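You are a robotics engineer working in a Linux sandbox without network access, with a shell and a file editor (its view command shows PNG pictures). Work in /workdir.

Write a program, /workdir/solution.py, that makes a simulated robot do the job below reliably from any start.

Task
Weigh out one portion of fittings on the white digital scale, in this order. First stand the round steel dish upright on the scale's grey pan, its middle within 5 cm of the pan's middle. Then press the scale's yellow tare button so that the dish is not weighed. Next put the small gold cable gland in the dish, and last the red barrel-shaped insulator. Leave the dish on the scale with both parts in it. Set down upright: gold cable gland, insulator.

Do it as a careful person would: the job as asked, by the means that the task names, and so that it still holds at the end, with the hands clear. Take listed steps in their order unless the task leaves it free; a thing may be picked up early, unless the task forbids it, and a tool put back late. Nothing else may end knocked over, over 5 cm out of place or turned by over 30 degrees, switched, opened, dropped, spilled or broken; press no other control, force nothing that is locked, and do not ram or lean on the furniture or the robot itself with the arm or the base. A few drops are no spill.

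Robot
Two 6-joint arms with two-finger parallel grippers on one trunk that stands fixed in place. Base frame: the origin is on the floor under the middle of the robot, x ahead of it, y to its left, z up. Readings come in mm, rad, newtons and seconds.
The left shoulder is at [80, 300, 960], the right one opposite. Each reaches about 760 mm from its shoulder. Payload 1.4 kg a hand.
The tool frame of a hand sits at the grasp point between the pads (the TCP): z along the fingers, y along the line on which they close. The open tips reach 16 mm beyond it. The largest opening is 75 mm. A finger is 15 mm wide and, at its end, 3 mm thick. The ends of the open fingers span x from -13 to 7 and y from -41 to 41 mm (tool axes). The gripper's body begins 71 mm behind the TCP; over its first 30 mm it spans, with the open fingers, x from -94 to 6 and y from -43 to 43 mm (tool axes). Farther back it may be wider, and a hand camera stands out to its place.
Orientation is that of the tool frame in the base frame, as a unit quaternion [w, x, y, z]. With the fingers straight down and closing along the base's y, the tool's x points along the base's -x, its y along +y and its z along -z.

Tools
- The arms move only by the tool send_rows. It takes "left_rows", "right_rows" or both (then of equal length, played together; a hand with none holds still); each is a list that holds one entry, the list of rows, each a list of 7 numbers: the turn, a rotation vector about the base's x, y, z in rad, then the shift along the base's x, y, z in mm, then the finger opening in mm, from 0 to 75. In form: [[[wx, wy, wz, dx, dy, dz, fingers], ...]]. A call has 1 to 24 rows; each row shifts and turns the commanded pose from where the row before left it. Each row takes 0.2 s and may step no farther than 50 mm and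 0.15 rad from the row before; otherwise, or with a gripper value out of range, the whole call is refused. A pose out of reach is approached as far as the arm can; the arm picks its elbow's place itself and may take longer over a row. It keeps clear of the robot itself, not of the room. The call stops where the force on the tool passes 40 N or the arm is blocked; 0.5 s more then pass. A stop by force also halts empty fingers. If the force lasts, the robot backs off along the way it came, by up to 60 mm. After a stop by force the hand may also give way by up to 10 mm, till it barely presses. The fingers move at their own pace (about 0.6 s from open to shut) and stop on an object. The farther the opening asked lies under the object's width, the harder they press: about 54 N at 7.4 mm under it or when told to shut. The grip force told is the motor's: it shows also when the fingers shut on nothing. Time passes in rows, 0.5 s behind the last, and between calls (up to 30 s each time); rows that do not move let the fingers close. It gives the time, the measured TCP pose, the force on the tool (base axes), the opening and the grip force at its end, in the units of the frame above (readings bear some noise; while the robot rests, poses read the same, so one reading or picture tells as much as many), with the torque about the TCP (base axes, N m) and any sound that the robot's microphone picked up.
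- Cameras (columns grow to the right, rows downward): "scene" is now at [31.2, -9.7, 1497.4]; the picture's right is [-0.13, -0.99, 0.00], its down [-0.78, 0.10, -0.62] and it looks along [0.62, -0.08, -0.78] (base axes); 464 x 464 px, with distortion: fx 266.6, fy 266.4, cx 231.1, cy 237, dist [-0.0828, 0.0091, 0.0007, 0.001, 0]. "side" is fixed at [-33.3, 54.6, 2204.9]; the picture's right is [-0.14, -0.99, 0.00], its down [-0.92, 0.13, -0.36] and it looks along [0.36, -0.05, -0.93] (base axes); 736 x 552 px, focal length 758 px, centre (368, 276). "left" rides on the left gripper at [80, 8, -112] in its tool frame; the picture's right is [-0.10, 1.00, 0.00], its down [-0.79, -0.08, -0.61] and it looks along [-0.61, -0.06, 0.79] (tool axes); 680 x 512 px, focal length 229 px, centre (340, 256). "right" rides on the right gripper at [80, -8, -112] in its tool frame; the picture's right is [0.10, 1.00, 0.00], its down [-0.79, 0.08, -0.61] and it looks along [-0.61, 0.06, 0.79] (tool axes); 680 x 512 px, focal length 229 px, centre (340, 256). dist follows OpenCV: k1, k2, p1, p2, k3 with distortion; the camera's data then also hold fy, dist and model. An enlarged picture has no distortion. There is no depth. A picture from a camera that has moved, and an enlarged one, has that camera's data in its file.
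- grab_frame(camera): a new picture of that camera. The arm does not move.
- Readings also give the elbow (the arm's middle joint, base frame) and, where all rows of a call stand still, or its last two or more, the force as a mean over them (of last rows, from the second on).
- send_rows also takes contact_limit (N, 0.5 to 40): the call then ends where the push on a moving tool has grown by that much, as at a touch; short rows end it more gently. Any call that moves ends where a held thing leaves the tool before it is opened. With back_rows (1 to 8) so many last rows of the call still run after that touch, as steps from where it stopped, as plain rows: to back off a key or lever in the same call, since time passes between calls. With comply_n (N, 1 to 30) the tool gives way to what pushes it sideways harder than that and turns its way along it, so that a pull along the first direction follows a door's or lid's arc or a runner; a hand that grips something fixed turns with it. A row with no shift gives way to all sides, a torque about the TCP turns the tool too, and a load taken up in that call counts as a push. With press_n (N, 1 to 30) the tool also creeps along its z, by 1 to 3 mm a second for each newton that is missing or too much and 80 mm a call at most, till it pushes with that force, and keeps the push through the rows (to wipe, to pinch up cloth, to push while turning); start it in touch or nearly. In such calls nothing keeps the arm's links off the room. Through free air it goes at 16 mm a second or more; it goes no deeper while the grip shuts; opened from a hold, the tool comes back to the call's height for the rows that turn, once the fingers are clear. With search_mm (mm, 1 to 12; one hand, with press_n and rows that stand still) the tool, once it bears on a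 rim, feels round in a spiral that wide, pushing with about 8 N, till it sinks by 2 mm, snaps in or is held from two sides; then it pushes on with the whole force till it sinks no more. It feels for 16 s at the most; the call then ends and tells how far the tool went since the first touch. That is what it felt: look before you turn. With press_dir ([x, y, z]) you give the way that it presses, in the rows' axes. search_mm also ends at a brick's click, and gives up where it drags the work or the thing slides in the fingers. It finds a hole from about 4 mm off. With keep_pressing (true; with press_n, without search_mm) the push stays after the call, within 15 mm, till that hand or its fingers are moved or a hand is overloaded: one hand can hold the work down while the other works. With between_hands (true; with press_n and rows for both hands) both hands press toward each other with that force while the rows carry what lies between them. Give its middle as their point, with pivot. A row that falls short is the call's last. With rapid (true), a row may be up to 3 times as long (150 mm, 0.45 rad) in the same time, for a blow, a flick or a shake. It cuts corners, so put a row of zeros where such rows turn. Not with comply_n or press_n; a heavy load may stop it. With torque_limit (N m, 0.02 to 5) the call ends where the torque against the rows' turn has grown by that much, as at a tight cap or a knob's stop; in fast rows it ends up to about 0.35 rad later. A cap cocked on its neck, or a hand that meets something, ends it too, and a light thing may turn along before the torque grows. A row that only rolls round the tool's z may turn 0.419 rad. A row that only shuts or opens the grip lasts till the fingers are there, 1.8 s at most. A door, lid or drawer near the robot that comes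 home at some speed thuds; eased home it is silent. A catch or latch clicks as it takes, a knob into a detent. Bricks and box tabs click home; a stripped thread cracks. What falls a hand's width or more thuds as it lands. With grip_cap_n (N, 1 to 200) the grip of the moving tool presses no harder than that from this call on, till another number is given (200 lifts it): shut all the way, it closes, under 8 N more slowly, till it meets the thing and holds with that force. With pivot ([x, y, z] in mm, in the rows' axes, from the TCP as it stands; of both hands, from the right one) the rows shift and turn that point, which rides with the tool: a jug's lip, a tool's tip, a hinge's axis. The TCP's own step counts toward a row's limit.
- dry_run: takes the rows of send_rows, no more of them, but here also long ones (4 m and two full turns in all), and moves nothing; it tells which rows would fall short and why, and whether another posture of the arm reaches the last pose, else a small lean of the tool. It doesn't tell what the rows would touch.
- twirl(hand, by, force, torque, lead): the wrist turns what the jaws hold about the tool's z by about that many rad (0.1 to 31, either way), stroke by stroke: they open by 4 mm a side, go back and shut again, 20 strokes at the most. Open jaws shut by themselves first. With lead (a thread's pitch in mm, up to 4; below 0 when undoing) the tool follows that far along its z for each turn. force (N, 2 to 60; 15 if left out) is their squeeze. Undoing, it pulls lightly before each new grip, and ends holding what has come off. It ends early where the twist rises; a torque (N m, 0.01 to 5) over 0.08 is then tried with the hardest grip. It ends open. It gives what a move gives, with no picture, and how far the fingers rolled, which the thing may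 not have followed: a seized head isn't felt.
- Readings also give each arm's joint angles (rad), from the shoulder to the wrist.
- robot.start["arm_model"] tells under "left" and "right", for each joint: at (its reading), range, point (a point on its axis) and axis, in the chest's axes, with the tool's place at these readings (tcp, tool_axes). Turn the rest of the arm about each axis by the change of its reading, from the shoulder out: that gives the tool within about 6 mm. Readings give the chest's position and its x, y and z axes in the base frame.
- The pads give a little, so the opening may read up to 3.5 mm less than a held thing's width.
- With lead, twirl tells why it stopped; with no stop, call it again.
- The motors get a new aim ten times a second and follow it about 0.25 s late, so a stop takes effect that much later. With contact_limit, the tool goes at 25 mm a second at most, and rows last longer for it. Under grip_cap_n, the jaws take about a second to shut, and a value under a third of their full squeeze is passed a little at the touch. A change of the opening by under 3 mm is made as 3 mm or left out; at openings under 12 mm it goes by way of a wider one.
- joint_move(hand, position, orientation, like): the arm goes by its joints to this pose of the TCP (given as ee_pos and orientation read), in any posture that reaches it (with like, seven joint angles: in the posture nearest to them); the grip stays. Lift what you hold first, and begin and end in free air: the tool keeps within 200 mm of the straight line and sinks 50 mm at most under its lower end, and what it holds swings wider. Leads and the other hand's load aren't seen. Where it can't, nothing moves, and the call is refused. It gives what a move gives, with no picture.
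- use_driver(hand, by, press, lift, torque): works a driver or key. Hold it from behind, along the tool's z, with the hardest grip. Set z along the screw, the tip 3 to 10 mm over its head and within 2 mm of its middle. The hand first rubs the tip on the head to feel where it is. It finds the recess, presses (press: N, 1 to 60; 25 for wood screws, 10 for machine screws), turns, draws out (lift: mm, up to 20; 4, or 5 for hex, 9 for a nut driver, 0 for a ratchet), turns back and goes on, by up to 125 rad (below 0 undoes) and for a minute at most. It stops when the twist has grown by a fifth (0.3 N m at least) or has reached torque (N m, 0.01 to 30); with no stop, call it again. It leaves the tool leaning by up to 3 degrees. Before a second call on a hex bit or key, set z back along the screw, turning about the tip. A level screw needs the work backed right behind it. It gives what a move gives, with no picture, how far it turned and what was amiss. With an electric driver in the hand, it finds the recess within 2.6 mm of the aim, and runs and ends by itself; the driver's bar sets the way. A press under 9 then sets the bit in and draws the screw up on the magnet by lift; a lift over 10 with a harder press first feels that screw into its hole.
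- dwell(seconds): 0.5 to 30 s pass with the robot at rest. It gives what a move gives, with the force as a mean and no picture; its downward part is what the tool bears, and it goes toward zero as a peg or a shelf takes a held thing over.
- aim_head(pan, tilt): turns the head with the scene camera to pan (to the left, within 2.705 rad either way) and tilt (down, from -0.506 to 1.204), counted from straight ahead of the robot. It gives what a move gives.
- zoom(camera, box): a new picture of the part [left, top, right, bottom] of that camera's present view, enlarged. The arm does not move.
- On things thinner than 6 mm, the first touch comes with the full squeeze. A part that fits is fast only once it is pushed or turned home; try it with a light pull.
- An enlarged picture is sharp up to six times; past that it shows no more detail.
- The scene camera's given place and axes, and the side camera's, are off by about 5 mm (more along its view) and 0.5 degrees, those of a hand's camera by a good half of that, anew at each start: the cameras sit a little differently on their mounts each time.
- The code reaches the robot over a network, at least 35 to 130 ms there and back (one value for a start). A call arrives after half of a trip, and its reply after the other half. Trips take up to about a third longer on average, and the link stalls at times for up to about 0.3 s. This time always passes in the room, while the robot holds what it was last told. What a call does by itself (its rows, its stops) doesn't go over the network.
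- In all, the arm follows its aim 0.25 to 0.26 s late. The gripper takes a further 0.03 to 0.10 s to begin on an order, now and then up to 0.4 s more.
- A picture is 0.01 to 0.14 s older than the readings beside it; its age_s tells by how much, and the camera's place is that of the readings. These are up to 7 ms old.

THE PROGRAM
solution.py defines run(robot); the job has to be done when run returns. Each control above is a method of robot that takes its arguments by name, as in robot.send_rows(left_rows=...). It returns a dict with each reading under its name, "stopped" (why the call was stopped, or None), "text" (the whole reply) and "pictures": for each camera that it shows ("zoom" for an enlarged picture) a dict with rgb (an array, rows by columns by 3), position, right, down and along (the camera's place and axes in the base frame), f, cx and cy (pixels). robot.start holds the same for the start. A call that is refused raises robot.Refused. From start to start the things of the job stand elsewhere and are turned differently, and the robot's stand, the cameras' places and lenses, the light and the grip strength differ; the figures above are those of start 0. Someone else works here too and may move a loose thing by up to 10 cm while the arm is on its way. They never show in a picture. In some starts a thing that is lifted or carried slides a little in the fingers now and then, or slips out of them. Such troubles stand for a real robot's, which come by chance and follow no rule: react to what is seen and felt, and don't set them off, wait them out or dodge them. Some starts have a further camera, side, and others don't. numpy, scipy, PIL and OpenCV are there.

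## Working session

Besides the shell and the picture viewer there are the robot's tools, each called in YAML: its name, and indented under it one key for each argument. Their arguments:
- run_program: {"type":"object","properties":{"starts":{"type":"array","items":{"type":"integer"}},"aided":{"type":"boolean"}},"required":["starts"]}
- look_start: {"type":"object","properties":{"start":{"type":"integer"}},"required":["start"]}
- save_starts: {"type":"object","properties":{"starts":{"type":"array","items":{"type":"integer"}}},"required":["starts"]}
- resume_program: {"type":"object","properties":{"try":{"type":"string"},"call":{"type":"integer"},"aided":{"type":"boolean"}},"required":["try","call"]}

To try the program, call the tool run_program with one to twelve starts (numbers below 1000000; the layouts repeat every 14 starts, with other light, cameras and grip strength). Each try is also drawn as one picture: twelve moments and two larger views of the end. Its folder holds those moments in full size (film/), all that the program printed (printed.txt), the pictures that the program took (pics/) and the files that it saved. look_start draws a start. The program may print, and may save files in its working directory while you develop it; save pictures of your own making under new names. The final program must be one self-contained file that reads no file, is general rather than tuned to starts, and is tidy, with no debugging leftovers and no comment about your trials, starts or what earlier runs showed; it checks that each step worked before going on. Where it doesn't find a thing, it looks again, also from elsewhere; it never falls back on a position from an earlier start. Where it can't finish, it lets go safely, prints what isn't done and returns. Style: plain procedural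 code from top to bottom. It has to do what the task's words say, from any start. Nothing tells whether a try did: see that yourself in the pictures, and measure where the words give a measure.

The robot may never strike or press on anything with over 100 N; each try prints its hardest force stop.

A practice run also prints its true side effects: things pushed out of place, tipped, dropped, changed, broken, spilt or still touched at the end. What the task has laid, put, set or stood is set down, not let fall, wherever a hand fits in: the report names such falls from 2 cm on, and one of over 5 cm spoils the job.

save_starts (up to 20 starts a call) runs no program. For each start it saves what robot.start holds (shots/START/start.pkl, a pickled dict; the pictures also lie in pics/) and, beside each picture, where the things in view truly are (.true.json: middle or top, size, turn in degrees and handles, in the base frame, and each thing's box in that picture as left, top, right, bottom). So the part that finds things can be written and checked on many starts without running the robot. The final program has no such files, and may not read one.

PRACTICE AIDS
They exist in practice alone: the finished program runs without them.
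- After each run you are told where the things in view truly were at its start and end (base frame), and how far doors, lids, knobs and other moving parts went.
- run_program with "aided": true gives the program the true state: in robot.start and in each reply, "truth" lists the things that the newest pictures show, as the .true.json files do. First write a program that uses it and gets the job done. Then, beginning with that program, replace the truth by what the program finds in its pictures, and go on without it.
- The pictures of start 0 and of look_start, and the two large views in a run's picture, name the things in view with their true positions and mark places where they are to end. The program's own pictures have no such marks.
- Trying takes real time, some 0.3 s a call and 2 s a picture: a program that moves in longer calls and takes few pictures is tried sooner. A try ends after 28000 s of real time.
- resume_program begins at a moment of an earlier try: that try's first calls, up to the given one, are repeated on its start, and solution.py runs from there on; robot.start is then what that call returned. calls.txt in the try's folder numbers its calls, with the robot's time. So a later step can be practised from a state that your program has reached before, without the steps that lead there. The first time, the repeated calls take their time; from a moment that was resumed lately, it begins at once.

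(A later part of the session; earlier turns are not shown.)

run_program:
  starts: [54,55,56,57,58,59,60,61,62,63,64,65]

```text
start 54: the program ran to its end; ended at 228 s after 151 calls; force stops 0; side effects: none; picture: runs/026_start54/film.png
truly, at the start (base frame, mm): steel parts dish middle [674.0, 194.0, 881.0], turned -101.0 degrees; counting scale pan top [685.0, -63.0, 957.0], turned -90.0 degrees; counting scale tare button middle [519.0, -88.0, 914.0], slid to -0.0 (shut 0.0, open 4.0); gold cable gland middle [416.0, -170.0, 877.0], turned 71.0 degrees; parts dish top [674.0, 194.0, 874.0], turned -101.0 degrees; busbar insulator middle [452.0, 30.0, 880.0], turned 149.0 degrees; terminal block middle [465.0, -320.0, 885.0], turned -90.0 degrees; terminal block middle [465.0, -370.0, 885.0], turned -90.0 degrees; terminal block middle [465.0, -420.0, 885.0], turned -90.0 degrees; terminal block middle [465.0, -470.0, 885.0], turned -90.0 degrees; article dial middle [515.0, -158.0, 892.0], turned to 0.0 degrees (shut 0.0, open 120.0); store counter second drawer middle [588.0, -325.0, 735.0], slid to 0.0 (shut 0.0, open 360.0); white-tab relay middle [465.0, -543.0, 888.0], turned -90.0 degrees; white-tab relay middle [465.0, -598.0, 888.0], turned -90.0 degrees; ticket printer print button middle [675.0, -500.0, 966.0], slid to -0.0 (shut 0.0, open 4.0); white-tab relay middle [465.0, -653.0, 888.0], turned -90.0 degrees
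truly, at the end (base frame, mm): steel parts dish middle [655.0, -67.0, 978.0], turned -132.0 degrees; counting scale pan top [685.0, -63.0, 957.0], turned -90.0 degrees; counting scale tare button middle [519.0, -88.0, 914.0], slid to -0.0 (shut 0.0, open 4.0); gold cable gland middle [647.0, -31.0, 988.0], turned 42.0 degrees; parts dish top [655.0, -67.0, 971.0], turned -132.0 degrees; busbar insulator middle [645.0, -79.0, 991.0], turned 148.0 degrees; terminal block middle [465.0, -420.0, 885.0], turned -90.0 degrees; terminal block middle [465.0, -370.0, 885.0], turned -90.0 degrees; terminal block middle [465.0, -470.0, 885.0], turned -90.0 degrees; terminal block middle [465.0, -320.0, 885.0], turned -90.0 degrees; white-tab relay middle [465.0, -543.0, 888.0], turned -90.0 degrees; white-tab relay middle [465.0, -598.0, 888.0], turned -90.0 degrees; white-tab relay middle [465.0, -653.0, 888.0], turned -90.0 degrees; article dial middle [515.0, -158.0, 892.0], turned to 0.0 degrees (shut 0.0, open 120.0); ticket printer print button middle [675.0, -500.0, 966.0], slid to -0.0 (shut 0.0, open 4.0); ticket printer middle [715.0, -500.0, 910.0], turned -90.0 degrees
truly, parts that move: counting scale tare button slides from 0 (shut) to 4 (open) mm: -0 at the start, -0 to 4 on the way, -0 at the end; article dial turns from 0 (shut) to 120 (open) degrees: 0 at the start, 0 to 0 on the way, 0 at the end; store counter second drawer slides from 0 (shut) to 360 (open) mm: 0 at the start, 0 to 0 on the way, 0 at the end; ticket printer print button slides from 0 (shut) to 4 (open) mm: -0 at the start, -0 to -0 on the way, -0 at the end; booking dial turns from 0 (shut) to 120 (open) degrees: 0 at the start, 0 to 0 on the way, 0 at the end
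The job is done.

start 55: the program ran to its end; ended at 220 s after 150 calls; force stops 0; side effects: none; picture: runs/026_start55/film.png
truly, at the start (base frame, mm): steel parts dish middle [519.0, 211.0, 881.0], turned -97.0 degrees; counting scale pan top [718.0, -100.0, 957.0], turned -90.0 degrees; counting scale tare button middle [552.0, -125.0, 914.0], slid to -0.0 (shut 0.0, open 4.0); gold cable gland middle [458.0, -44.0, 877.0], turned 63.0 degrees; parts dish top [519.0, 211.0, 874.0], turned -97.0 degrees; busbar insulator middle [506.0, 18.0, 880.0], turned -173.0 degrees; terminal block middle [465.0, -320.0, 885.0], turned -90.0 degrees; terminal block middle [465.0, -420.0, 885.0], turned -90.0 degrees; terminal block middle [465.0, -470.0, 885.0], turned -90.0 degrees; article dial middle [548.0, -195.0, 892.0], turned to 0.0 degrees (shut 0.0, open 120.0); store counter second drawer middle [588.0, -325.0, 735.0], slid to 0.0 (shut 0.0, open 360.0); white-tab relay middle [498.0, -580.0, 888.0], turned -90.0 degrees; ticket printer print button middle [675.0, -500.0, 966.0], slid to -0.0 (shut 0.0, open 4.0); ticket printer middle [715.0, -500.0, 910.0], turned -90.0 degrees; counting scale middle [708.0, -100.0, 908.0], turned -90.0 degrees; store counter first drawer middle [588.0, 625.0, 735.0], slid to 0.0 (shut 0.0, open 360.0)
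truly, at the end (base frame, mm): steel parts dish middle [693.0, -110.0, 978.0], turned -128.0 degrees; counting scale pan top [718.0, -100.0, 957.0], turned -90.0 degrees; counting scale tare button middle [552.0, -125.0, 914.0], slid to -0.0 (shut 0.0, open 4.0); gold cable gland middle [695.0, -80.0, 988.0], turned 46.0 degrees; parts dish top [693.0, -110.0, 971.0], turned -128.0 degrees; busbar insulator middle [672.0, -121.0, 991.0], turned 168.0 degrees; terminal block middle [465.0, -420.0, 885.0], turned -90.0 degrees; terminal block middle [465.0, -370.0, 885.0], turned -90.0 degrees; terminal block middle [465.0, -470.0, 885.0], turned -90.0 degrees; terminal block middle [465.0, -320.0, 885.0], turned -90.0 degrees; white-tab relay middle [498.0, -580.0, 888.0], turned -90.0 degrees; white-tab relay middle [498.0, -635.0, 888.0], turned -90.0 degrees; article dial middle [548.0, -195.0, 892.0], turned to 0.0 degrees (shut 0.0, open 120.0); white-tab relay middle [498.0, -690.0, 888.0], turned -90.0 degrees; ticket printer print button middle [675.0, -500.0, 966.0], slid to -0.0 (shut 0.0, open 4.0)
truly, parts that move: counting scale tare button slides from 0 (shut) to 4 (open) mm: -0 at the start, -0 to 4 on the way, -0 at the end; article dial turns from 0 (shut) to 120 (open) degrees: 0 at the start, 0 to 0 on the way, 0 at the end; store counter second drawer slides from 0 (shut) to 360 (open) mm: 0 at the start, 0 to 0 on the way, 0 at the end; ticket printer print button slides from 0 (shut) to 4 (open) mm: -0 at the start, -0 to -0 on the way, -0 at the end; store counter first drawer slides from 0 (shut) to 360 (open) mm: 0 at the start, 0 to 0 on the way, 0 at the end; booking dial turns from 0 (shut) to 120 (open) degrees: -0 at the start, -0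 to -0 on the way, -0 at the end; ticket roll cover turns from 0 (shut) to 95 (open) degrees: -0 at the start, -0 to -0 on the way, -0 at the end
The job is done.

start 56: the program ran to its end; ended at 204 s after 139 calls; force stops 0; side effects: none; picture: runs/026_start56/film.png
truly, at the start (base frame, mm): steel parts dish middle [499.0, 116.0, 881.0], turned 106.0 degrees; counting scale pan top [599.0, -150.0, 957.0], turned -90.0 degrees; counting scale tare button middle [433.0, -175.0, 914.0], slid to -0.0 (shut 0.0, open 4.0); gold cable gland middle [347.0, -229.0, 877.0], turned -179.0 degrees; parts dish top [499.0, 116.0, 874.0], turned 106.0 degrees; busbar insulator middle [367.0, 83.0, 880.0], turned 150.0 degrees; terminal block middle [415.0, -370.0, 885.0], turned -90.0 degrees; article dial middle [429.0, -245.0, 892.0], turned to 0.0 degrees (shut 0.0, open 120.0); terminal block middle [415.0, -420.0, 885.0], turned -90.0 degrees; terminal block middle [415.0, -470.0, 885.0], turned -90.0 degrees; terminal block middle [415.0, -520.0, 885.0], turned -90.0 degrees; store counter second drawer middle [538.0, -375.0, 735.0], slid to 0.0 (shut 0.0, open 360.0); counting scale middle [589.0, -150.0, 908.0], turned -90.0 degrees; white-tab relay middle [379.0, -630.0, 888.0], turned -90.0 degrees; store counter first drawer middle [538.0, 575.0, 735.0], slid to 0.0 (shut 0.0, open 360.0); booking dial middle [735.0, 380.0, 898.0], turned to 0.0 degrees (shut 0.0, open 120.0)
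truly, at the end (base frame, mm): steel parts dish middle [599.0, -146.0, 978.0], turned 84.0 degrees; counting scale pan top [599.0, -150.0, 957.0], turned -90.0 degrees; counting scale tare button middle [433.0, -175.0, 914.0], slid to -0.0 (shut 0.0, open 4.0); gold cable gland middle [634.0, -155.0, 988.0], turned 129.0 degrees; parts dish top [599.0, -146.0, 971.0], turned 84.0 degrees; busbar insulator middle [579.0, -145.0, 991.0], turned 114.0 degrees; terminal block middle [415.0, -420.0, 885.0], turned -90.0 degrees; terminal block middle [415.0, -370.0, 885.0], turned -90.0 degrees; terminal block middle [415.0, -470.0, 885.0], turned -90.0 degrees; terminal block middle [415.0, -520.0, 885.0], turned -90.0 degrees; article dial middle [429.0, -245.0, 892.0], turned to 0.0 degrees (shut 0.0, open 120.0); white-tab relay middle [379.0, -630.0, 888.0], turned -90.0 degrees; white-tab relay middle [379.0, -685.0, 888.0], turned -90.0 degrees; ticket printer print button middle [625.0, -550.0, 966.0], slid to -0.0 (shut 0.0, open 4.0); white-tab relay middle [379.0, -740.0, 888.0], turned -90.0 degrees; store counter second drawer middle [538.0, -375.0, 735.0], slid to 0.0 (shut 0.0, open 360.0)
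truly, parts that move: counting scale tare button slides from 0 (shut) to 4 (open) mm: -0 at the start, -0 to 3.7 on the way, -0 at the end; article dial turns from 0 (shut) to 120 (open) degrees: 0 at the start, 0 to 0 on the way, 0 at the end; store counter second drawer slides from 0 (shut) to 360 (open) mm: 0 at the start, 0 to 0 on the way, 0 at the end; store counter first drawer slides from 0 (shut) to 360 (open) mm: 0 at the start, 0 to 0 on the way, 0 at the end; booking dial turns from 0 (shut) to 120 (open) degrees: 0 at the start, 0 to 0 on the way, 0 at the end; ticket printer print button slides from 0 (shut) to 4 (open) mm: -0 at the start, -0 to -0 on the way, -0 at the end; ticket roll cover turns from 0 (shut) to 95 (open) degrees: -0 at the start, -0 to -0 on the way, -0 at the end
The job is done.

start 57: the program ran to its end; ended at 298 s after 199 calls; force stops 0; side effects: none; picture: runs/026_start57/film.png
truly, at the start (base frame, mm): steel parts dish middle [507.0, 110.0, 881.0], turned -62.0 degrees; counting scale pan top [685.0, -157.0, 957.0], turned -90.0 degrees; counting scale tare button middle [519.0, -182.0, 914.0], slid to -0.0 (shut 0.0, open 4.0); gold cable gland middle [474.0, -177.0, 877.0], turned -157.0 degrees; parts dish top [507.0, 110.0, 874.0], turned -62.0 degrees; busbar insulator middle [440.0, -107.0, 880.0], turned -157.0 degrees; article dial middle [515.0, -252.0, 892.0], turned to 0.0 degrees (shut 0.0, open 120.0); terminal block middle [465.0, -420.0, 885.0], turned -90.0 degrees; terminal block middle [465.0, -470.0, 885.0], turned -90.0 degrees; terminal block middle [465.0, -520.0, 885.0], turned -90.0 degrees; store counter second drawer middle [588.0, -425.0, 735.0], slid to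 0.0 (shut 0.0, open 360.0); terminal block middle [465.0, -570.0, 885.0], turned -90.0 degrees; counting scale middle [675.0, -157.0, 908.0], turned -90.0 degrees; store counter first drawer middle [588.0, 525.0, 735.0], slid to 0.0 (shut 0.0, open 360.0); white-tab relay middle [465.0, -637.0, 888.0], turned -90.0 degrees; booking dial middle [785.0, 330.0, 898.0], turned to -0.0 degrees (shut 0.0, open 120.0)
truly, at the end (base frame, mm): steel parts dish middle [653.0, -164.0, 978.0], turned -79.0 degrees; counting scale pan top [685.0, -157.0, 957.0], turned -90.0 degrees; counting scale tare button middle [519.0, -182.0, 914.0], slid to -0.0 (shut 0.0, open 4.0); gold cable gland middle [677.0, -189.0, 988.0], turned -45.0 degrees; parts dish top [653.0, -164.0, 971.0], turned -79.0 degrees; busbar insulator middle [641.0, -153.0, 991.0], turned -177.0 degrees; terminal block middle [465.0, -420.0, 885.0], turned -90.0 degrees; terminal block middle [465.0, -470.0, 885.0], turned -90.0 degrees; terminal block middle [465.0, -520.0, 885.0], turned -90.0 degrees; terminal block middle [465.0, -570.0, 885.0], turned -90.0 degrees; article dial middle [515.0, -252.0, 892.0], turned to 0.0 degrees (shut 0.0, open 120.0); white-tab relay middle [465.0, -637.0, 888.0], turned -90.0 degrees; white-tab relay middle [465.0, -692.0, 888.0], turned -90.0 degrees; white-tab relay middle [465.0, -747.0, 888.0], turned -90.0 degrees; ticket printer print button middle [675.0, -600.0, 966.0], slid to -0.0 (shut 0.0, open 4.0); store counter second drawer middle [588.0, -425.0, 735.0], slid to 0.0 (shut 0.0, open 360.0)
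truly, parts that move: counting scale tare button slides from 0 (shut) to 4 (open) mm: -0 at the start, -0 to 3.9 on the way, -0 at the end; article dial turns from 0 (shut) to 120 (open) degrees: 0 at the start, 0 to 0 on the way, 0 at the end; store counter second drawer slides from 0 (shut) to 360 (open) mm: 0 at the start, 0 to 0 on the way, 0 at the end; store counter first drawer slides from 0 (shut) to 360 (open) mm: 0 at the start, 0 to 0 on the way, 0 at the end; booking dial turns from 0 (shut) to 120 (open) degrees: -0 at the start, -0 to -0 on the way, -0 at the end; ticket printer print button slides from 0 (shut) to 4 (open) mm: -0 at the start, -0 to -0 on the way, -0 at the end
Trying again: the right hand was stopped: stopped in row 6 (right hand): the held thing left the tool; the commanded pose is now the measured one.
The job is done.

start 58: the program ran to its end; ended at 201 s after 138 calls; force stops 0; side effects: none; picture: runs/026_start58/film.png
truly, at the start (base frame, mm): steel parts dish middle [510.0, 449.0, 881.0], turned -37.0 degrees; counting scale pan top [683.0, 150.0, 957.0], turned -90.0 degrees; counting scale tare button middle [517.0, 125.0, 914.0], slid to -0.0 (shut 0.0, open 4.0); gold cable gland middle [397.0, 73.0, 877.0], turned -155.0 degrees; parts dish top [510.0, 449.0, 874.0], turned -37.0 degrees; busbar insulator middle [464.0, 224.0, 880.0], turned 146.0 degrees; terminal block middle [415.0, -220.0, 885.0], turned -90.0 degrees; white-tab relay middle [463.0, -330.0, 888.0], turned -90.0 degrees; terminal block middle [415.0, -170.0, 885.0], turned -90.0 degrees; white-tab relay middle [463.0, -385.0, 888.0], turned -90.0 degrees; terminal block middle [415.0, -120.0, 885.0], turned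 -90.0 degrees; white-tab relay middle [463.0, -440.0, 888.0], turned -90.0 degrees; terminal block middle [415.0, -70.0, 885.0], turned -90.0 degrees; ticket printer print button middle [625.0, -250.0, 966.0], slid to -0.0 (shut 0.0, open 4.0); ticket printer middle [665.0, -250.0, 910.0], turned -90.0 degrees; store counter second drawer middle [538.0, -75.0, 735.0], slid to 0.0 (shut 0.0, open 360.0)
truly, at the end (base frame, mm): steel parts dish middle [664.0, 148.0, 978.0], turned -86.0 degrees; counting scale pan top [683.0, 150.0, 957.0], turned -90.0 degrees; counting scale tare button middle [517.0, 125.0, 914.0], slid to -0.0 (shut 0.0, open 4.0); gold cable gland middle [670.0, 117.0, 988.0], turned -137.0 degrees; parts dish top [664.0, 148.0, 971.0], turned -86.0 degrees; busbar insulator middle [652.0, 161.0, 991.0], turned 140.0 degrees; white-tab relay middle [463.0, -385.0, 888.0], turned -90.0 degrees; white-tab relay middle [463.0, -440.0, 888.0], turned -90.0 degrees; white-tab relay middle [463.0, -330.0, 888.0], turned -90.0 degrees; terminal block middle [415.0, -220.0, 885.0], turned -90.0 degrees; terminal block middle [415.0, -170.0, 885.0], turned -90.0 degrees; terminal block middle [415.0, -120.0, 885.0], turned -90.0 degrees; terminal drawer middle [-23.0, -583.0, 1034.0], slid to 0.0 (shut 0.0, open 208.0); ticket printer print button middle [625.0, -250.0, 966.0], slid to -0.0 (shut 0.0, open 4.0); terminal block middle [415.0, -70.0, 885.0], turned -90.0 degrees; lug drawer middle [-23.0, -583.0, 864.0], slid to 0.0 (shut 0.0, open 208.0)
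truly, parts that move: counting scale tare button slides from 0 (shut) to 4 (open) mm: -0 at the start, -0 to 2.4 on the way, -0 at the end; ticket printer print button slides from 0 (shut) to 4 (open) mm: -0 at the start, -0 to -0 on the way, -0 at the end; store counter second drawer slides from 0 (shut) to 360 (open) mm: 0 at the start, 0 to 0 on the way, 0 at the end; terminal drawer slides from 0 (shut) to 208 (open) mm: 0 at the start, 0 to 0 on the way, 0 at the end; lug drawer slides from 0 (shut) to 208 (open) mm: 0 at the start, 0 to 0 on the way, 0 at the end; article dial turns from 0 (shut) to 120 (open) degrees: 0 at the start, 0 to 0 on the way, 0 at the end; booking dial turns from 0 (shut) to 120 (open) degrees: 0 at the start, 0 to 0 on the way, 0 at the end
The job is done.

start 59: the program ran to its end; ended at 229 s after 150 calls; force stops 0; side effects: none; picture: runs/026_start59/film.png
truly, at the start (base frame, mm): steel parts dish middle [585.0, 225.0, 881.0], turned -132.0 degrees; counting scale pan top [685.0, -49.0, 957.0], turned -90.0 degrees; counting scale tare button middle [519.0, -74.0, 914.0], slid to -0.0 (shut 0.0, open 4.0); gold cable gland middle [451.0, -95.0, 877.0], turned -132.0 degrees; parts dish top [585.0, 225.0, 874.0], turned -132.0 degrees; busbar insulator middle [448.0, 12.0, 880.0], turned 149.0 degrees; terminal block middle [465.0, -320.0, 885.0], turned -90.0 degrees; terminal block middle [465.0, -370.0, 885.0], turned -90.0 degrees; terminal block middle [465.0, -420.0, 885.0], turned -90.0 degrees; terminal block middle [465.0, -470.0, 885.0], turned -90.0 degrees; article dial middle [515.0, -144.0, 892.0], turned to 0.0 degrees (shut 0.0, open 120.0); white-tab relay middle [465.0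, -529.0, 888.0], turned -90.0 degrees; store counter second drawer middle [588.0, -325.0, 735.0], slid to 0.0 (shut 0.0, open 360.0); white-tab relay middle [465.0, -584.0, 888.0], turned -90.0 degrees; white-tab relay middle [465.0, -639.0, 888.0], turned -90.0 degrees; ticket printer print button middle [675.0, -500.0, 966.0], slid to -0.0 (shut 0.0, open 4.0)
truly, at the end (base frame, mm): steel parts dish middle [656.0, -52.0, 978.0], turned -171.0 degrees; counting scale pan top [685.0, -49.0, 957.0], turned -90.0 degrees; counting scale tare button middle [519.0, -74.0, 914.0], slid to -0.0 (shut 0.0, open 4.0); gold cable gland middle [659.0, -19.0, 988.0], turned -132.0 degrees; parts dish top [656.0, -52.0, 971.0], turned -171.0 degrees; busbar insulator middle [642.0, -65.0, 991.0], turned 143.0 degrees; terminal block middle [465.0, -420.0, 885.0], turned -90.0 degrees; terminal block middle [465.0, -370.0, 885.0], turned -90.0 degrees; terminal block middle [465.0, -470.0, 885.0], turned -90.0 degrees; terminal block middle [465.0, -320.0, 885.0], turned -90.0 degrees; white-tab relay middle [465.0, -529.0, 888.0], turned -90.0 degrees; white-tab relay middle [465.0, -584.0, 888.0], turned -90.0 degrees; white-tab relay middle [465.0, -639.0, 888.0], turned -90.0 degrees; article dial middle [515.0, -144.0, 892.0], turned to 0.0 degrees (shut 0.0, open 120.0); ticket printer print button middle [675.0, -500.0, 966.0], slid to -0.0 (shut 0.0, open 4.0); ticket printer middle [715.0, -500.0, 910.0], turned -90.0 degrees
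truly, parts that move: counting scale tare button slides from 0 (shut) to 4 (open) mm: -0 at the start, -0 to 3.4 on the way, -0 at the end; article dial turns from 0 (shut) to 120 (open) degrees: 0 at the start, 0 to 0 on the way, 0 at the end; store counter second drawer slides from 0 (shut) to 360 (open) mm: 0 at the start, 0 to 0 on the way, 0 at the end; ticket printer print button slides from 0 (shut) to 4 (open) mm: -0 at the start, -0 to -0 on the way, -0 at the end; booking dial turns from 0 (shut) to 120 (open) degrees: -0 at the start, -0 to -0 on the way, -0 at the end
The job is done.

start 60: the program ran to its end; ended at 211 s after 137 calls; force stops 0; side effects: none; picture: runs/026_start60/film.png
truly, at the start (base frame, mm): steel parts dish middle [572.0, 157.0, 881.0], turned 157.0 degrees; counting scale pan top [635.0, -192.0, 957.0], turned -90.0 degrees; counting scale tare button middle [469.0, -217.0, 914.0], slid to -0.0 (shut 0.0, open 4.0); gold cable gland middle [347.0, -192.0, 877.0], turned -178.0 degrees; parts dish top [572.0, 157.0, 874.0], turned 157.0 degrees; busbar insulator middle [434.0, -161.0, 880.0], turned 105.0 degrees; terminal block middle [415.0, -370.0, 885.0], turned -90.0 degrees; article dial middle [465.0, -287.0, 892.0], turned to 0.0 degrees (shut 0.0, open 120.0); terminal block middle [415.0, -420.0, 885.0], turned -90.0 degrees; terminal block middle [415.0, -470.0, 885.0], turned -90.0 degrees; terminal block middle [415.0, -520.0, 885.0], turned -90.0 degrees; store counter second drawer middle [538.0, -375.0, 735.0], slid to 0.0 (shut 0.0, open 360.0); counting scale middle [625.0, -192.0, 908.0], turned -90.0 degrees; store counter first drawer middle [538.0, 575.0, 735.0], slid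 to 0.0 (shut 0.0, open 360.0); booking dial middle [735.0, 380.0, 898.0], turned to -0.0 degrees (shut 0.0, open 120.0); white-tab relay middle [415.0, -672.0, 888.0], turned -90.0 degrees
truly, at the end (base frame, mm): steel parts dish middle [638.0, -186.0, 978.0], turned 118.0 degrees; counting scale pan top [635.0, -192.0, 957.0], turned -90.0 degrees; counting scale tare button middle [469.0, -217.0, 914.0], slid to -0.0 (shut 0.0, open 4.0); gold cable gland middle [674.0, -197.0, 988.0], turned -142.0 degrees; parts dish top [638.0, -186.0, 971.0], turned 118.0 degrees; busbar insulator middle [620.0, -185.0, 991.0], turned 100.0 degrees; terminal block middle [415.0, -420.0, 885.0], turned -90.0 degrees; terminal block middle [415.0, -370.0, 885.0], turned -90.0 degrees; terminal block middle [415.0, -470.0, 885.0], turned -90.0 degrees; terminal block middle [415.0, -520.0, 885.0], turned -90.0 degrees; article dial middle [465.0, -287.0, 892.0], turned to 0.0 degrees (shut 0.0, open 120.0); white-tab relay middle [415.0, -672.0, 888.0], turned -90.0 degrees; ticket printer print button middle [625.0, -550.0, 966.0], slid to -0.0 (shut 0.0, open 4.0); white-tab relay middle [415.0, -727.0, 888.0], turned -90.0 degrees; ticket printer middle [665.0, -550.0, 910.0], turned -90.0 degrees; store counter second drawer middle [538.0, -375.0, 735.0], slid to 0.0 (shut 0.0, open 360.0)
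truly, parts that move: counting scale tare button slides from 0 (shut) to 4 (open) mm: -0 at the start, -0 to 2.7 on the way, -0 at the end; article dial turns from 0 (shut) to 120 (open) degrees: 0 at the start, 0 to 0 on the way, 0 at the end; store counter second drawer slides from 0 (shut) to 360 (open) mm: 0 at the start, 0 to 0 on the way, 0 at the end; store counter first drawer slides from 0 (shut) to 360 (open) mm: 0 at the start, 0 to 0 on the way, 0 at the end; booking dial turns from 0 (shut) to 120 (open) degrees: -0 at the start, -0 to -0 on the way, -0 at the end; ticket printer print button slides from 0 (shut) to 4 (open) mm: -0 at the start, -0 to -0 on the way, -0 at the end; ticket roll cover turns from 0 (shut) to 95 (open) degrees: -0 at the start, -0 to -0 on the way, -0 at the end
The job is done.

start 61: the program ran to its end; ended at 199 s after 144 calls; force stops 0; side effects: none; picture: runs/026_start61/film.png
truly, at the start (base frame, mm): steel parts dish middle [550.0, 22.0, 881.0], turned -171.0 degrees; counting scale pan top [666.0, -250.0, 957.0], turned -90.0 degrees; counting scale tare button middle [500.0, -275.0, 914.0], slid to -0.0 (shut 0.0, open 4.0); gold cable gland middle [441.0, -373.0, 877.0], turned 131.0 degrees; parts dish top [550.0, 22.0, 874.0], turned -171.0 degrees; busbar insulator middle [434.0, -189.0, 880.0], turned 99.0 degrees; article dial middle [496.0, -345.0, 892.0], turned to 0.0 degrees (shut 0.0, open 120.0); terminal block middle [415.0, -470.0, 885.0], turned -90.0 degrees; terminal block middle [415.0, -520.0, 885.0], turned -90.0 degrees; terminal block middle [415.0, -570.0, 885.0], turned -90.0 degrees; counting scale middle [656.0, -250.0, 908.0], turned -90.0 degrees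; store counter second drawer middle [538.0, -475.0, 735.0], slid to 0.0 (shut 0.0, open 360.0); store counter first drawer middle [538.0, 475.0, 735.0], slid to 0.0 (shut 0.0, open 360.0); terminal block middle [415.0, -620.0, 885.0], turned -90.0 degrees; booking dial middle [735.0, 280.0, 898.0], turned to 0.0 degrees (shut 0.0, open 120.0); job tray middle [535.0, 650.0, 890.0], turned -90.0 degrees
truly, at the end (base frame, mm): steel parts dish middle [667.0, -249.0, 978.0], turned 179.0 degrees; counting scale pan top [666.0, -250.0, 957.0], turned -90.0 degrees; counting scale tare button middle [500.0, -275.0, 914.0], slid to -0.0 (shut 0.0, open 4.0); gold cable gland middle [679.0, -219.0, 988.0], turned 148.0 degrees; parts dish top [667.0, -249.0, 971.0], turned 179.0 degrees; busbar insulator middle [648.0, -256.0, 991.0], turned 87.0 degrees; terminal block middle [415.0, -470.0, 885.0], turned -90.0 degrees; terminal block middle [415.0, -520.0, 885.0], turned -90.0 degrees; article dial middle [496.0, -345.0, 892.0], turned to 0.0 degrees (shut 0.0, open 120.0); terminal block middle [415.0, -570.0, 885.0], turned -90.0 degrees; terminal block middle [415.0, -620.0, 885.0], turned -90.0 degrees; job tray middle [535.0, 650.0, 890.0], turned -90.0 degrees; white-tab relay middle [446.0, -730.0, 888.0], turned -90.0 degrees; store counter first drawer middle [538.0, 475.0, 735.0], slid to 0.0 (shut 0.0, open 360.0); store counter second drawer middle [538.0, -475.0, 735.0], slid to 0.0 (shut 0.0, open 360.0); ticket printer print button middle [625.0, -650.0, 966.0], slid to -0.0 (shut 0.0, open 4.0)
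truly, parts that move: counting scale tare button slides from 0 (shut) to 4 (open) mm: -0 at the start, -0 to 2.9 on the way, -0 at the end; article dial turns from 0 (shut) to 120 (open) degrees: 0 at the start, 0 to 0 on the way, 0 at the end; store counter second drawer slides from 0 (shut) to 360 (open) mm: 0 at the start, 0 to 0 on the way, 0 at the end; store counter first drawer slides from 0 (shut) to 360 (open) mm: 0 at the start, 0 to 0 on the way, 0 at the end; booking dial turns from 0 (shut) to 120 (open) degrees: 0 at the start, 0 to 0 on the way, 0 at the end; ticket printer print button slides from 0 (shut) to 4 (open) mm: -0 at the start, -0 to -0 on the way, -0 at the end
The job is done.

start 62: the program ran to its end; ended at 208 s after 144 calls; force stops 0; side effects: none; picture: runs/026_start62/film.png
truly, at the start (base frame, mm): steel parts dish middle [637.0, 77.0, 881.0], turned 179.0 degrees; counting scale pan top [622.0, -200.0, 957.0], turned -90.0 degrees; counting scale tare button middle [456.0, -225.0, 914.0], slid to -0.0 (shut 0.0, open 4.0); gold cable gland middle [350.0, -119.0, 877.0], turned -33.0 degrees; parts dish top [637.0, 77.0, 874.0], turned 179.0 degrees; busbar insulator middle [368.0, -37.0, 880.0], turned 98.0 degrees; terminal block middle [365.0, -420.0, 885.0], turned -90.0 degrees; article dial middle [452.0, -295.0, 892.0], turned to 0.0 degrees (shut 0.0, open 120.0); terminal block middle [365.0, -470.0, 885.0], turned -90.0 degrees; terminal block middle [365.0, -520.0, 885.0], turned -90.0 degrees; store counter second drawer middle [488.0, -425.0, 735.0], slid to 0.0 (shut 0.0, open 360.0); terminal block middle [365.0, -570.0, 885.0], turned -90.0 degrees; store counter first drawer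 middle [488.0, 525.0, 735.0], slid to 0.0 (shut 0.0, open 360.0); booking dial middle [685.0, 330.0, 898.0], turned to 0.0 degrees (shut 0.0, open 120.0); counting scale middle [612.0, -200.0, 908.0], turned -90.0 degrees; white-tab relay middle [402.0, -680.0, 888.0], turned -90.0 degrees
truly, at the end (base frame, mm): steel parts dish middle [623.0, -196.0, 978.0], turned 164.0 degrees; counting scale pan top [622.0, -200.0, 957.0], turned -90.0 degrees; counting scale tare button middle [456.0, -225.0, 914.0], slid to -0.0 (shut 0.0, open 4.0); gold cable gland middle [658.0, -209.0, 988.0], turned -89.0 degrees; parts dish top [623.0, -196.0, 971.0], turned 164.0 degrees; busbar insulator middle [605.0, -187.0, 991.0], turned 69.0 degrees; terminal block middle [365.0, -420.0, 885.0], turned -90.0 degrees; terminal block middle [365.0, -470.0, 885.0], turned -90.0 degrees; terminal block middle [365.0, -520.0, 885.0], turned -90.0 degrees; terminal block middle [365.0, -570.0, 885.0], turned -90.0 degrees; article dial middle [452.0, -295.0, 892.0], turned to 0.0 degrees (shut 0.0, open 120.0); white-tab relay middle [402.0, -680.0, 888.0], turned -90.0 degrees; ticket printer print button middle [575.0, -600.0, 966.0], slid to -0.0 (shut 0.0, open 4.0); store counter second drawer middle [488.0, -425.0, 735.0], slid to 0.0 (shut 0.0, open 360.0); white-tab relay middle [402.0, -735.0, 888.0], turned -90.0 degrees; ticket printer middle [615.0, -600.0, 910.0], turned -90.0 degrees
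truly, parts that move: counting scale tare button slides from 0 (shut) to 4 (open) mm: -0 at the start, -0 to 4 on the way, -0 at the end; article dial turns from 0 (shut) to 120 (open) degrees: 0 at the start, 0 to 0 on the way, 0 at the end; store counter second drawer slides from 0 (shut) to 360 (open) mm: 0 at the start, 0 to 0 on the way, 0 at the end; store counter first drawer slides from 0 (shut) to 360 (open) mm: 0 at the start, 0 to 0 on the way, 0 at the end; booking dial turns from 0 (shut) to 120 (open) degrees: 0 at the start, 0 to 0 on the way, 0 at the end; ticket printer print button slides from 0 (shut) to 4 (open) mm: -0 at the start, -0 to -0 on the way, -0 at the end; ticket roll cover turns from 0 (shut) to 95 (open) degrees: -0 at the start, -0 to -0 on the way, -0 at the end
The job is done.

start 63: the program ran to its end; ended at 264 s after 167 calls; force stops 0; side effects: none; picture: runs/026_start63/film.png
truly, at the start (base frame, mm): steel parts dish middle [517.0, 246.0, 881.0], turned 173.0 degrees; counting scale pan top [693.0, -50.0, 957.0], turned -90.0 degrees; counting scale tare button middle [527.0, -75.0, 914.0], slid to -0.0 (shut 0.0, open 4.0); gold cable gland middle [378.0, -69.0, 877.0], turned 22.0 degrees; parts dish top [517.0, 246.0, 874.0], turned 173.0 degrees; busbar insulator middle [394.0, 131.0, 880.0], turned 44.0 degrees; terminal block middle [415.0, -320.0, 885.0], turned -90.0 degrees; terminal block middle [415.0, -270.0, 885.0], turned -90.0 degrees; terminal block middle [415.0, -370.0, 885.0], turned -90.0 degrees; terminal block middle [415.0, -420.0, 885.0], turned -90.0 degrees; article dial middle [523.0, -145.0, 892.0], turned to 0.0 degrees (shut 0.0, open 120.0); store counter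 second drawer middle [538.0, -275.0, 735.0], slid to 0.0 (shut 0.0, open 360.0); white-tab relay middle [473.0, -530.0, 888.0], turned -90.0 degrees; white-tab relay middle [473.0, -585.0, 888.0], turned -90.0 degrees; ticket printer print button middle [625.0, -450.0, 966.0], slid to -0.0 (shut 0.0, open 4.0); white-tab relay middle [473.0, -640.0, 888.0], turned -90.0 degrees
truly, at the end (base frame, mm): steel parts dish middle [663.0, -56.0, 978.0], turned 137.0 degrees; counting scale pan top [693.0, -50.0, 957.0], turned -90.0 degrees; counting scale tare button middle [527.0, -75.0, 914.0], slid to -0.0 (shut 0.0, open 4.0); gold cable gland middle [686.0, -80.0, 988.0], turned 19.0 degrees; parts dish top [663.0, -56.0, 971.0], turned 137.0 degrees; busbar insulator middle [644.0, -63.0, 991.0], turned 14.0 degrees; terminal block middle [415.0, -420.0, 885.0], turned -90.0 degrees; terminal block middle [415.0, -370.0, 885.0], turned -90.0 degrees; terminal block middle [415.0, -320.0, 885.0], turned -90.0 degrees; terminal block middle [415.0, -270.0, 885.0], turned -90.0 degrees; white-tab relay middle [473.0, -530.0, 888.0], turned -90.0 degrees; white-tab relay middle [473.0, -585.0, 888.0], turned -90.0 degrees; white-tab relay middle [473.0, -640.0, 888.0], turned -90.0 degrees; ticket printer print button middle [625.0, -450.0, 966.0], slid to -0.0 (shut 0.0, open 4.0); article dial middle [523.0, -145.0, 892.0], turned to 0.0 degrees (shut 0.0, open 120.0); ticket printer middle [665.0, -450.0, 910.0], turned -90.0 degrees
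truly, parts that move: counting scale tare button slides from 0 (shut) to 4 (open) mm: -0 at the start, -0 to 3.9 on the way, -0 at the end; article dial turns from 0 (shut) to 120 (open) degrees: 0 at the start, 0 to 0 on the way, 0 at the end; store counter second drawer slides from 0 (shut) to 360 (open) mm: 0 at the start, 0 to 0 on the way, 0 at the end; ticket printer print button slides from 0 (shut) to 4 (open) mm: -0 at the start, -0 to -0 on the way, -0 at the end; booking dial turns from 0 (shut) to 120 (open) degrees: -0 at the start, -0 to -0 on the way, -0 at the end; ticket roll cover turns from 0 (shut) to 95 (open) degrees: -0 at the start, -0 to -0 on the way, -0 at the end
Trying again: the right hand was stopped: stopped in row 8 (right hand): the held thing left the tool; the commanded pose is now the measured one.
The job is done.

start 64: the program ran to its end; ended at 210 s after 139 calls; force stops 0; side effects: none; picture: runs/026_start64/film.png
truly, at the start (base frame, mm): steel parts dish middle [580.0, 124.0, 881.0], turned -156.0 degrees; counting scale pan top [635.0, -147.0, 957.0], turned -90.0 degrees; counting scale tare button middle [469.0, -172.0, 914.0], slid to -0.0 (shut 0.0, open 4.0); gold cable gland middle [410.0, -94.0, 877.0], turned 75.0 degrees; parts dish top [580.0, 124.0, 874.0], turned -156.0 degrees; busbar insulator middle [373.0, -164.0, 880.0], turned -11.0 degrees; terminal block middle [415.0, -420.0, 885.0], turned -90.0 degrees; article dial middle [465.0, -242.0, 892.0], turned to 0.0 degrees (shut 0.0, open 120.0); terminal block middle [415.0, -470.0, 885.0], turned -90.0 degrees; terminal block middle [415.0, -520.0, 885.0], turned -90.0 degrees; terminal block middle [415.0, -570.0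, 885.0], turned -90.0 degrees; store counter first drawer middle [538.0, 525.0, 735.0], slid to 0.0 (shut 0.0, open 360.0); store counter second drawer middle [538.0, -425.0, 735.0], slid to 0.0 (shut 0.0, open 360.0); booking dial middle [735.0, 330.0, 898.0], turned to 0.0 degrees (shut 0.0, open 120.0); white-tab relay middle [415.0, -627.0, 888.0], turned -90.0 degrees; counting scale middle [625.0, -147.0, 908.0], turned -90.0 degrees
truly, at the end (base frame, mm): steel parts dish middle [638.0, -142.0, 978.0], turned -170.0 degrees; counting scale pan top [635.0, -147.0, 957.0], turned -90.0 degrees; counting scale tare button middle [469.0, -172.0, 914.0], slid to -0.0 (shut 0.0, open 4.0); gold cable gland middle [659.0, -170.0, 988.0], turned 75.0 degrees; parts dish top [638.0, -142.0, 971.0], turned -170.0 degrees; busbar insulator middle [625.0, -131.0, 991.0], turned -53.0 degrees; terminal block middle [415.0, -420.0, 885.0], turned -90.0 degrees; terminal block middle [415.0, -470.0, 885.0], turned -90.0 degrees; terminal block middle [415.0, -520.0, 885.0], turned -90.0 degrees; terminal block middle [415.0, -570.0, 885.0], turned -90.0 degrees; article dial middle [465.0, -242.0, 892.0], turned to 0.0 degrees (shut 0.0, open 120.0); white-tab relay middle [415.0, -627.0, 888.0], turned -90.0 degrees; white-tab relay middle [415.0, -682.0, 888.0], turned -90.0 degrees; white-tab relay middle [415.0, -737.0, 888.0], turned -90.0 degrees; ticket printer print button middle [625.0, -600.0, 966.0], slid to -0.0 (shut 0.0, open 4.0); store counter second drawer middle [538.0, -425.0, 735.0], slid to 0.0 (shut 0.0, open 360.0)
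truly, parts that move: counting scale tare button slides from 0 (shut) to 4 (open) mm: -0 at the start, -0 to 3.8 on the way, -0 at the end; article dial turns from 0 (shut) to 120 (open) degrees: 0 at the start, 0 to 0 on the way, 0 at the end; store counter first drawer slides from 0 (shut) to 360 (open) mm: 0 at the start, 0 to 0 on the way, 0 at the end; store counter second drawer slides from 0 (shut) to 360 (open) mm: 0 at the start, 0 to 0 on the way, 0 at the end; booking dial turns from 0 (shut) to 120 (open) degrees: 0 at the start, 0 to 0 on the way, 0 at the end; ticket printer print button slides from 0 (shut) to 4 (open) mm: -0 at the start, -0 to -0 on the way, -0 at the end
The job is done.

start 65: the program ran to its end; ended at 208 s after 146 calls; force stops 0; side effects: none; picture: runs/026_start65/film.png
truly, at the start (base frame, mm): steel parts dish middle [466.0, 78.0, 881.0], turned 142.0 degrees; counting scale pan top [645.0, -250.0, 957.0], turned -90.0 degrees; counting scale tare button middle [479.0, -275.0, 914.0], slid to -0.0 (shut 0.0, open 4.0); gold cable gland middle [420.0, -216.0, 877.0], turned -6.0 degrees; parts dish top [466.0, 78.0, 874.0], turned 142.0 degrees; busbar insulator middle [427.0, -68.0, 880.0], turned -180.0 degrees; article dial middle [475.0, -345.0, 892.0], turned to 0.0 degrees (shut 0.0, open 120.0); terminal block middle [465.0, -470.0, 885.0], turned -90.0 degrees; terminal block middle [465.0, -520.0, 885.0], turned -90.0 degrees; store counter first drawer middle [588.0, 475.0, 735.0], slid to 0.0 (shut 0.0, open 360.0); terminal block middle [465.0, -570.0, 885.0], turned -90.0 degrees; counting scale middle [635.0, -250.0, 908.0], turned -90.0 degrees; terminal block middle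 [465.0, -620.0, 885.0], turned -90.0 degrees; store counter second drawer middle [588.0, -475.0, 735.0], slid to 0.0 (shut 0.0, open 360.0); booking dial middle [785.0, 280.0, 898.0], turned to 0.0 degrees (shut 0.0, open 120.0); job tray middle [585.0, 650.0, 890.0], turned -90.0 degrees
truly, at the end (base frame, mm): steel parts dish middle [647.0, -246.0, 978.0], turned 111.0 degrees; counting scale pan top [645.0, -250.0, 957.0], turned -90.0 degrees; counting scale tare button middle [479.0, -275.0, 914.0], slid to -0.0 (shut 0.0, open 4.0); gold cable gland middle [671.0, -219.0, 988.0], turned 6.0 degrees; parts dish top [647.0, -246.0, 971.0], turned 111.0 degrees; busbar insulator middle [636.0, -254.0, 991.0], turned 157.0 degrees; article dial middle [475.0, -345.0, 892.0], turned to 0.0 degrees (shut 0.0, open 120.0); terminal block middle [465.0, -470.0, 885.0], turned -90.0 degrees; terminal block middle [465.0, -520.0, 885.0], turned -90.0 degrees; terminal block middle [465.0, -570.0, 885.0], turned -90.0 degrees; terminal block middle [465.0, -620.0, 885.0], turned -90.0 degrees; white-tab relay middle [425.0, -730.0, 888.0], turned -90.0 degrees; counting scale middle [635.0, -250.0, 908.0], turned -90.0 degrees; job tray middle [585.0, 650.0, 890.0], turned -90.0 degrees; white-tab relay middle [425.0, -785.0, 888.0], turned -90.0 degrees; store counter first drawer middle [588.0, 475.0, 735.0], slid to 0.0 (shut 0.0, open 360.0)
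truly, parts that move: counting scale tare button slides from 0 (shut) to 4 (open) mm: -0 at the start, -0 to 4 on the way, -0 at the end; article dial turns from 0 (shut) to 120 (open) degrees: 0 at the start, 0 to 0 on the way, 0 at the end; store counter first drawer slides from 0 (shut) to 360 (open) mm: 0 at the start, 0 to 0 on the way, 0 at the end; store counter second drawer slides from 0 (shut) to 360 (open) mm: 0 at the start, 0 to 0 on the way, 0 at the end; booking dial turns from 0 (shut) to 120 (open) degrees: 0 at the start, 0 to 0 on the way, 0 at the end; ticket printer print button slides from 0 (shut) to 4 (open) mm: -0 at the start, -0 to -0 on the way, -0 at the end
The job is done.
```

```bash
cd /workdir && md5sum solution.py dev/final_a.py && wc -l solution.py && ls runs | tail -20 && ls runs/026_start57 runs/026_start63 && cat runs/026_start57/printed.txt runs/026_start63/printed.txt
```

```text
daa755f9b88b19309d5a7ec0b6f8bd59  solution.py
daa755f9b88b19309d5a7ec0b6f8bd59  dev/final_a.py
1429 solution.py
024_start50
024_start51
024_start52
024_start53
025_start10
025_start13
025_start4
025_start6
026_start54
026_start55
026_start56
026_start57
026_start58
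026_start59
026_start60
026_start61
026_start62
026_start63
026_start64
026_start65
runs/026_start57:
calls.txt
film
film.png
pics
printed.txt
solution.py

runs/026_start63:
calls.txt
film
film.png
pics
printed.txt
solution.py
Trying again: the right hand was stopped: stopped in row 6 (right hand): the held thing left the tool; the commanded pose is now the measured one.
The job is done.
Trying again: the right hand was stopped: stopped in row 8 (right hand): the held thing left the tool; the commanded pose is now the measured one.
The job is done.
```

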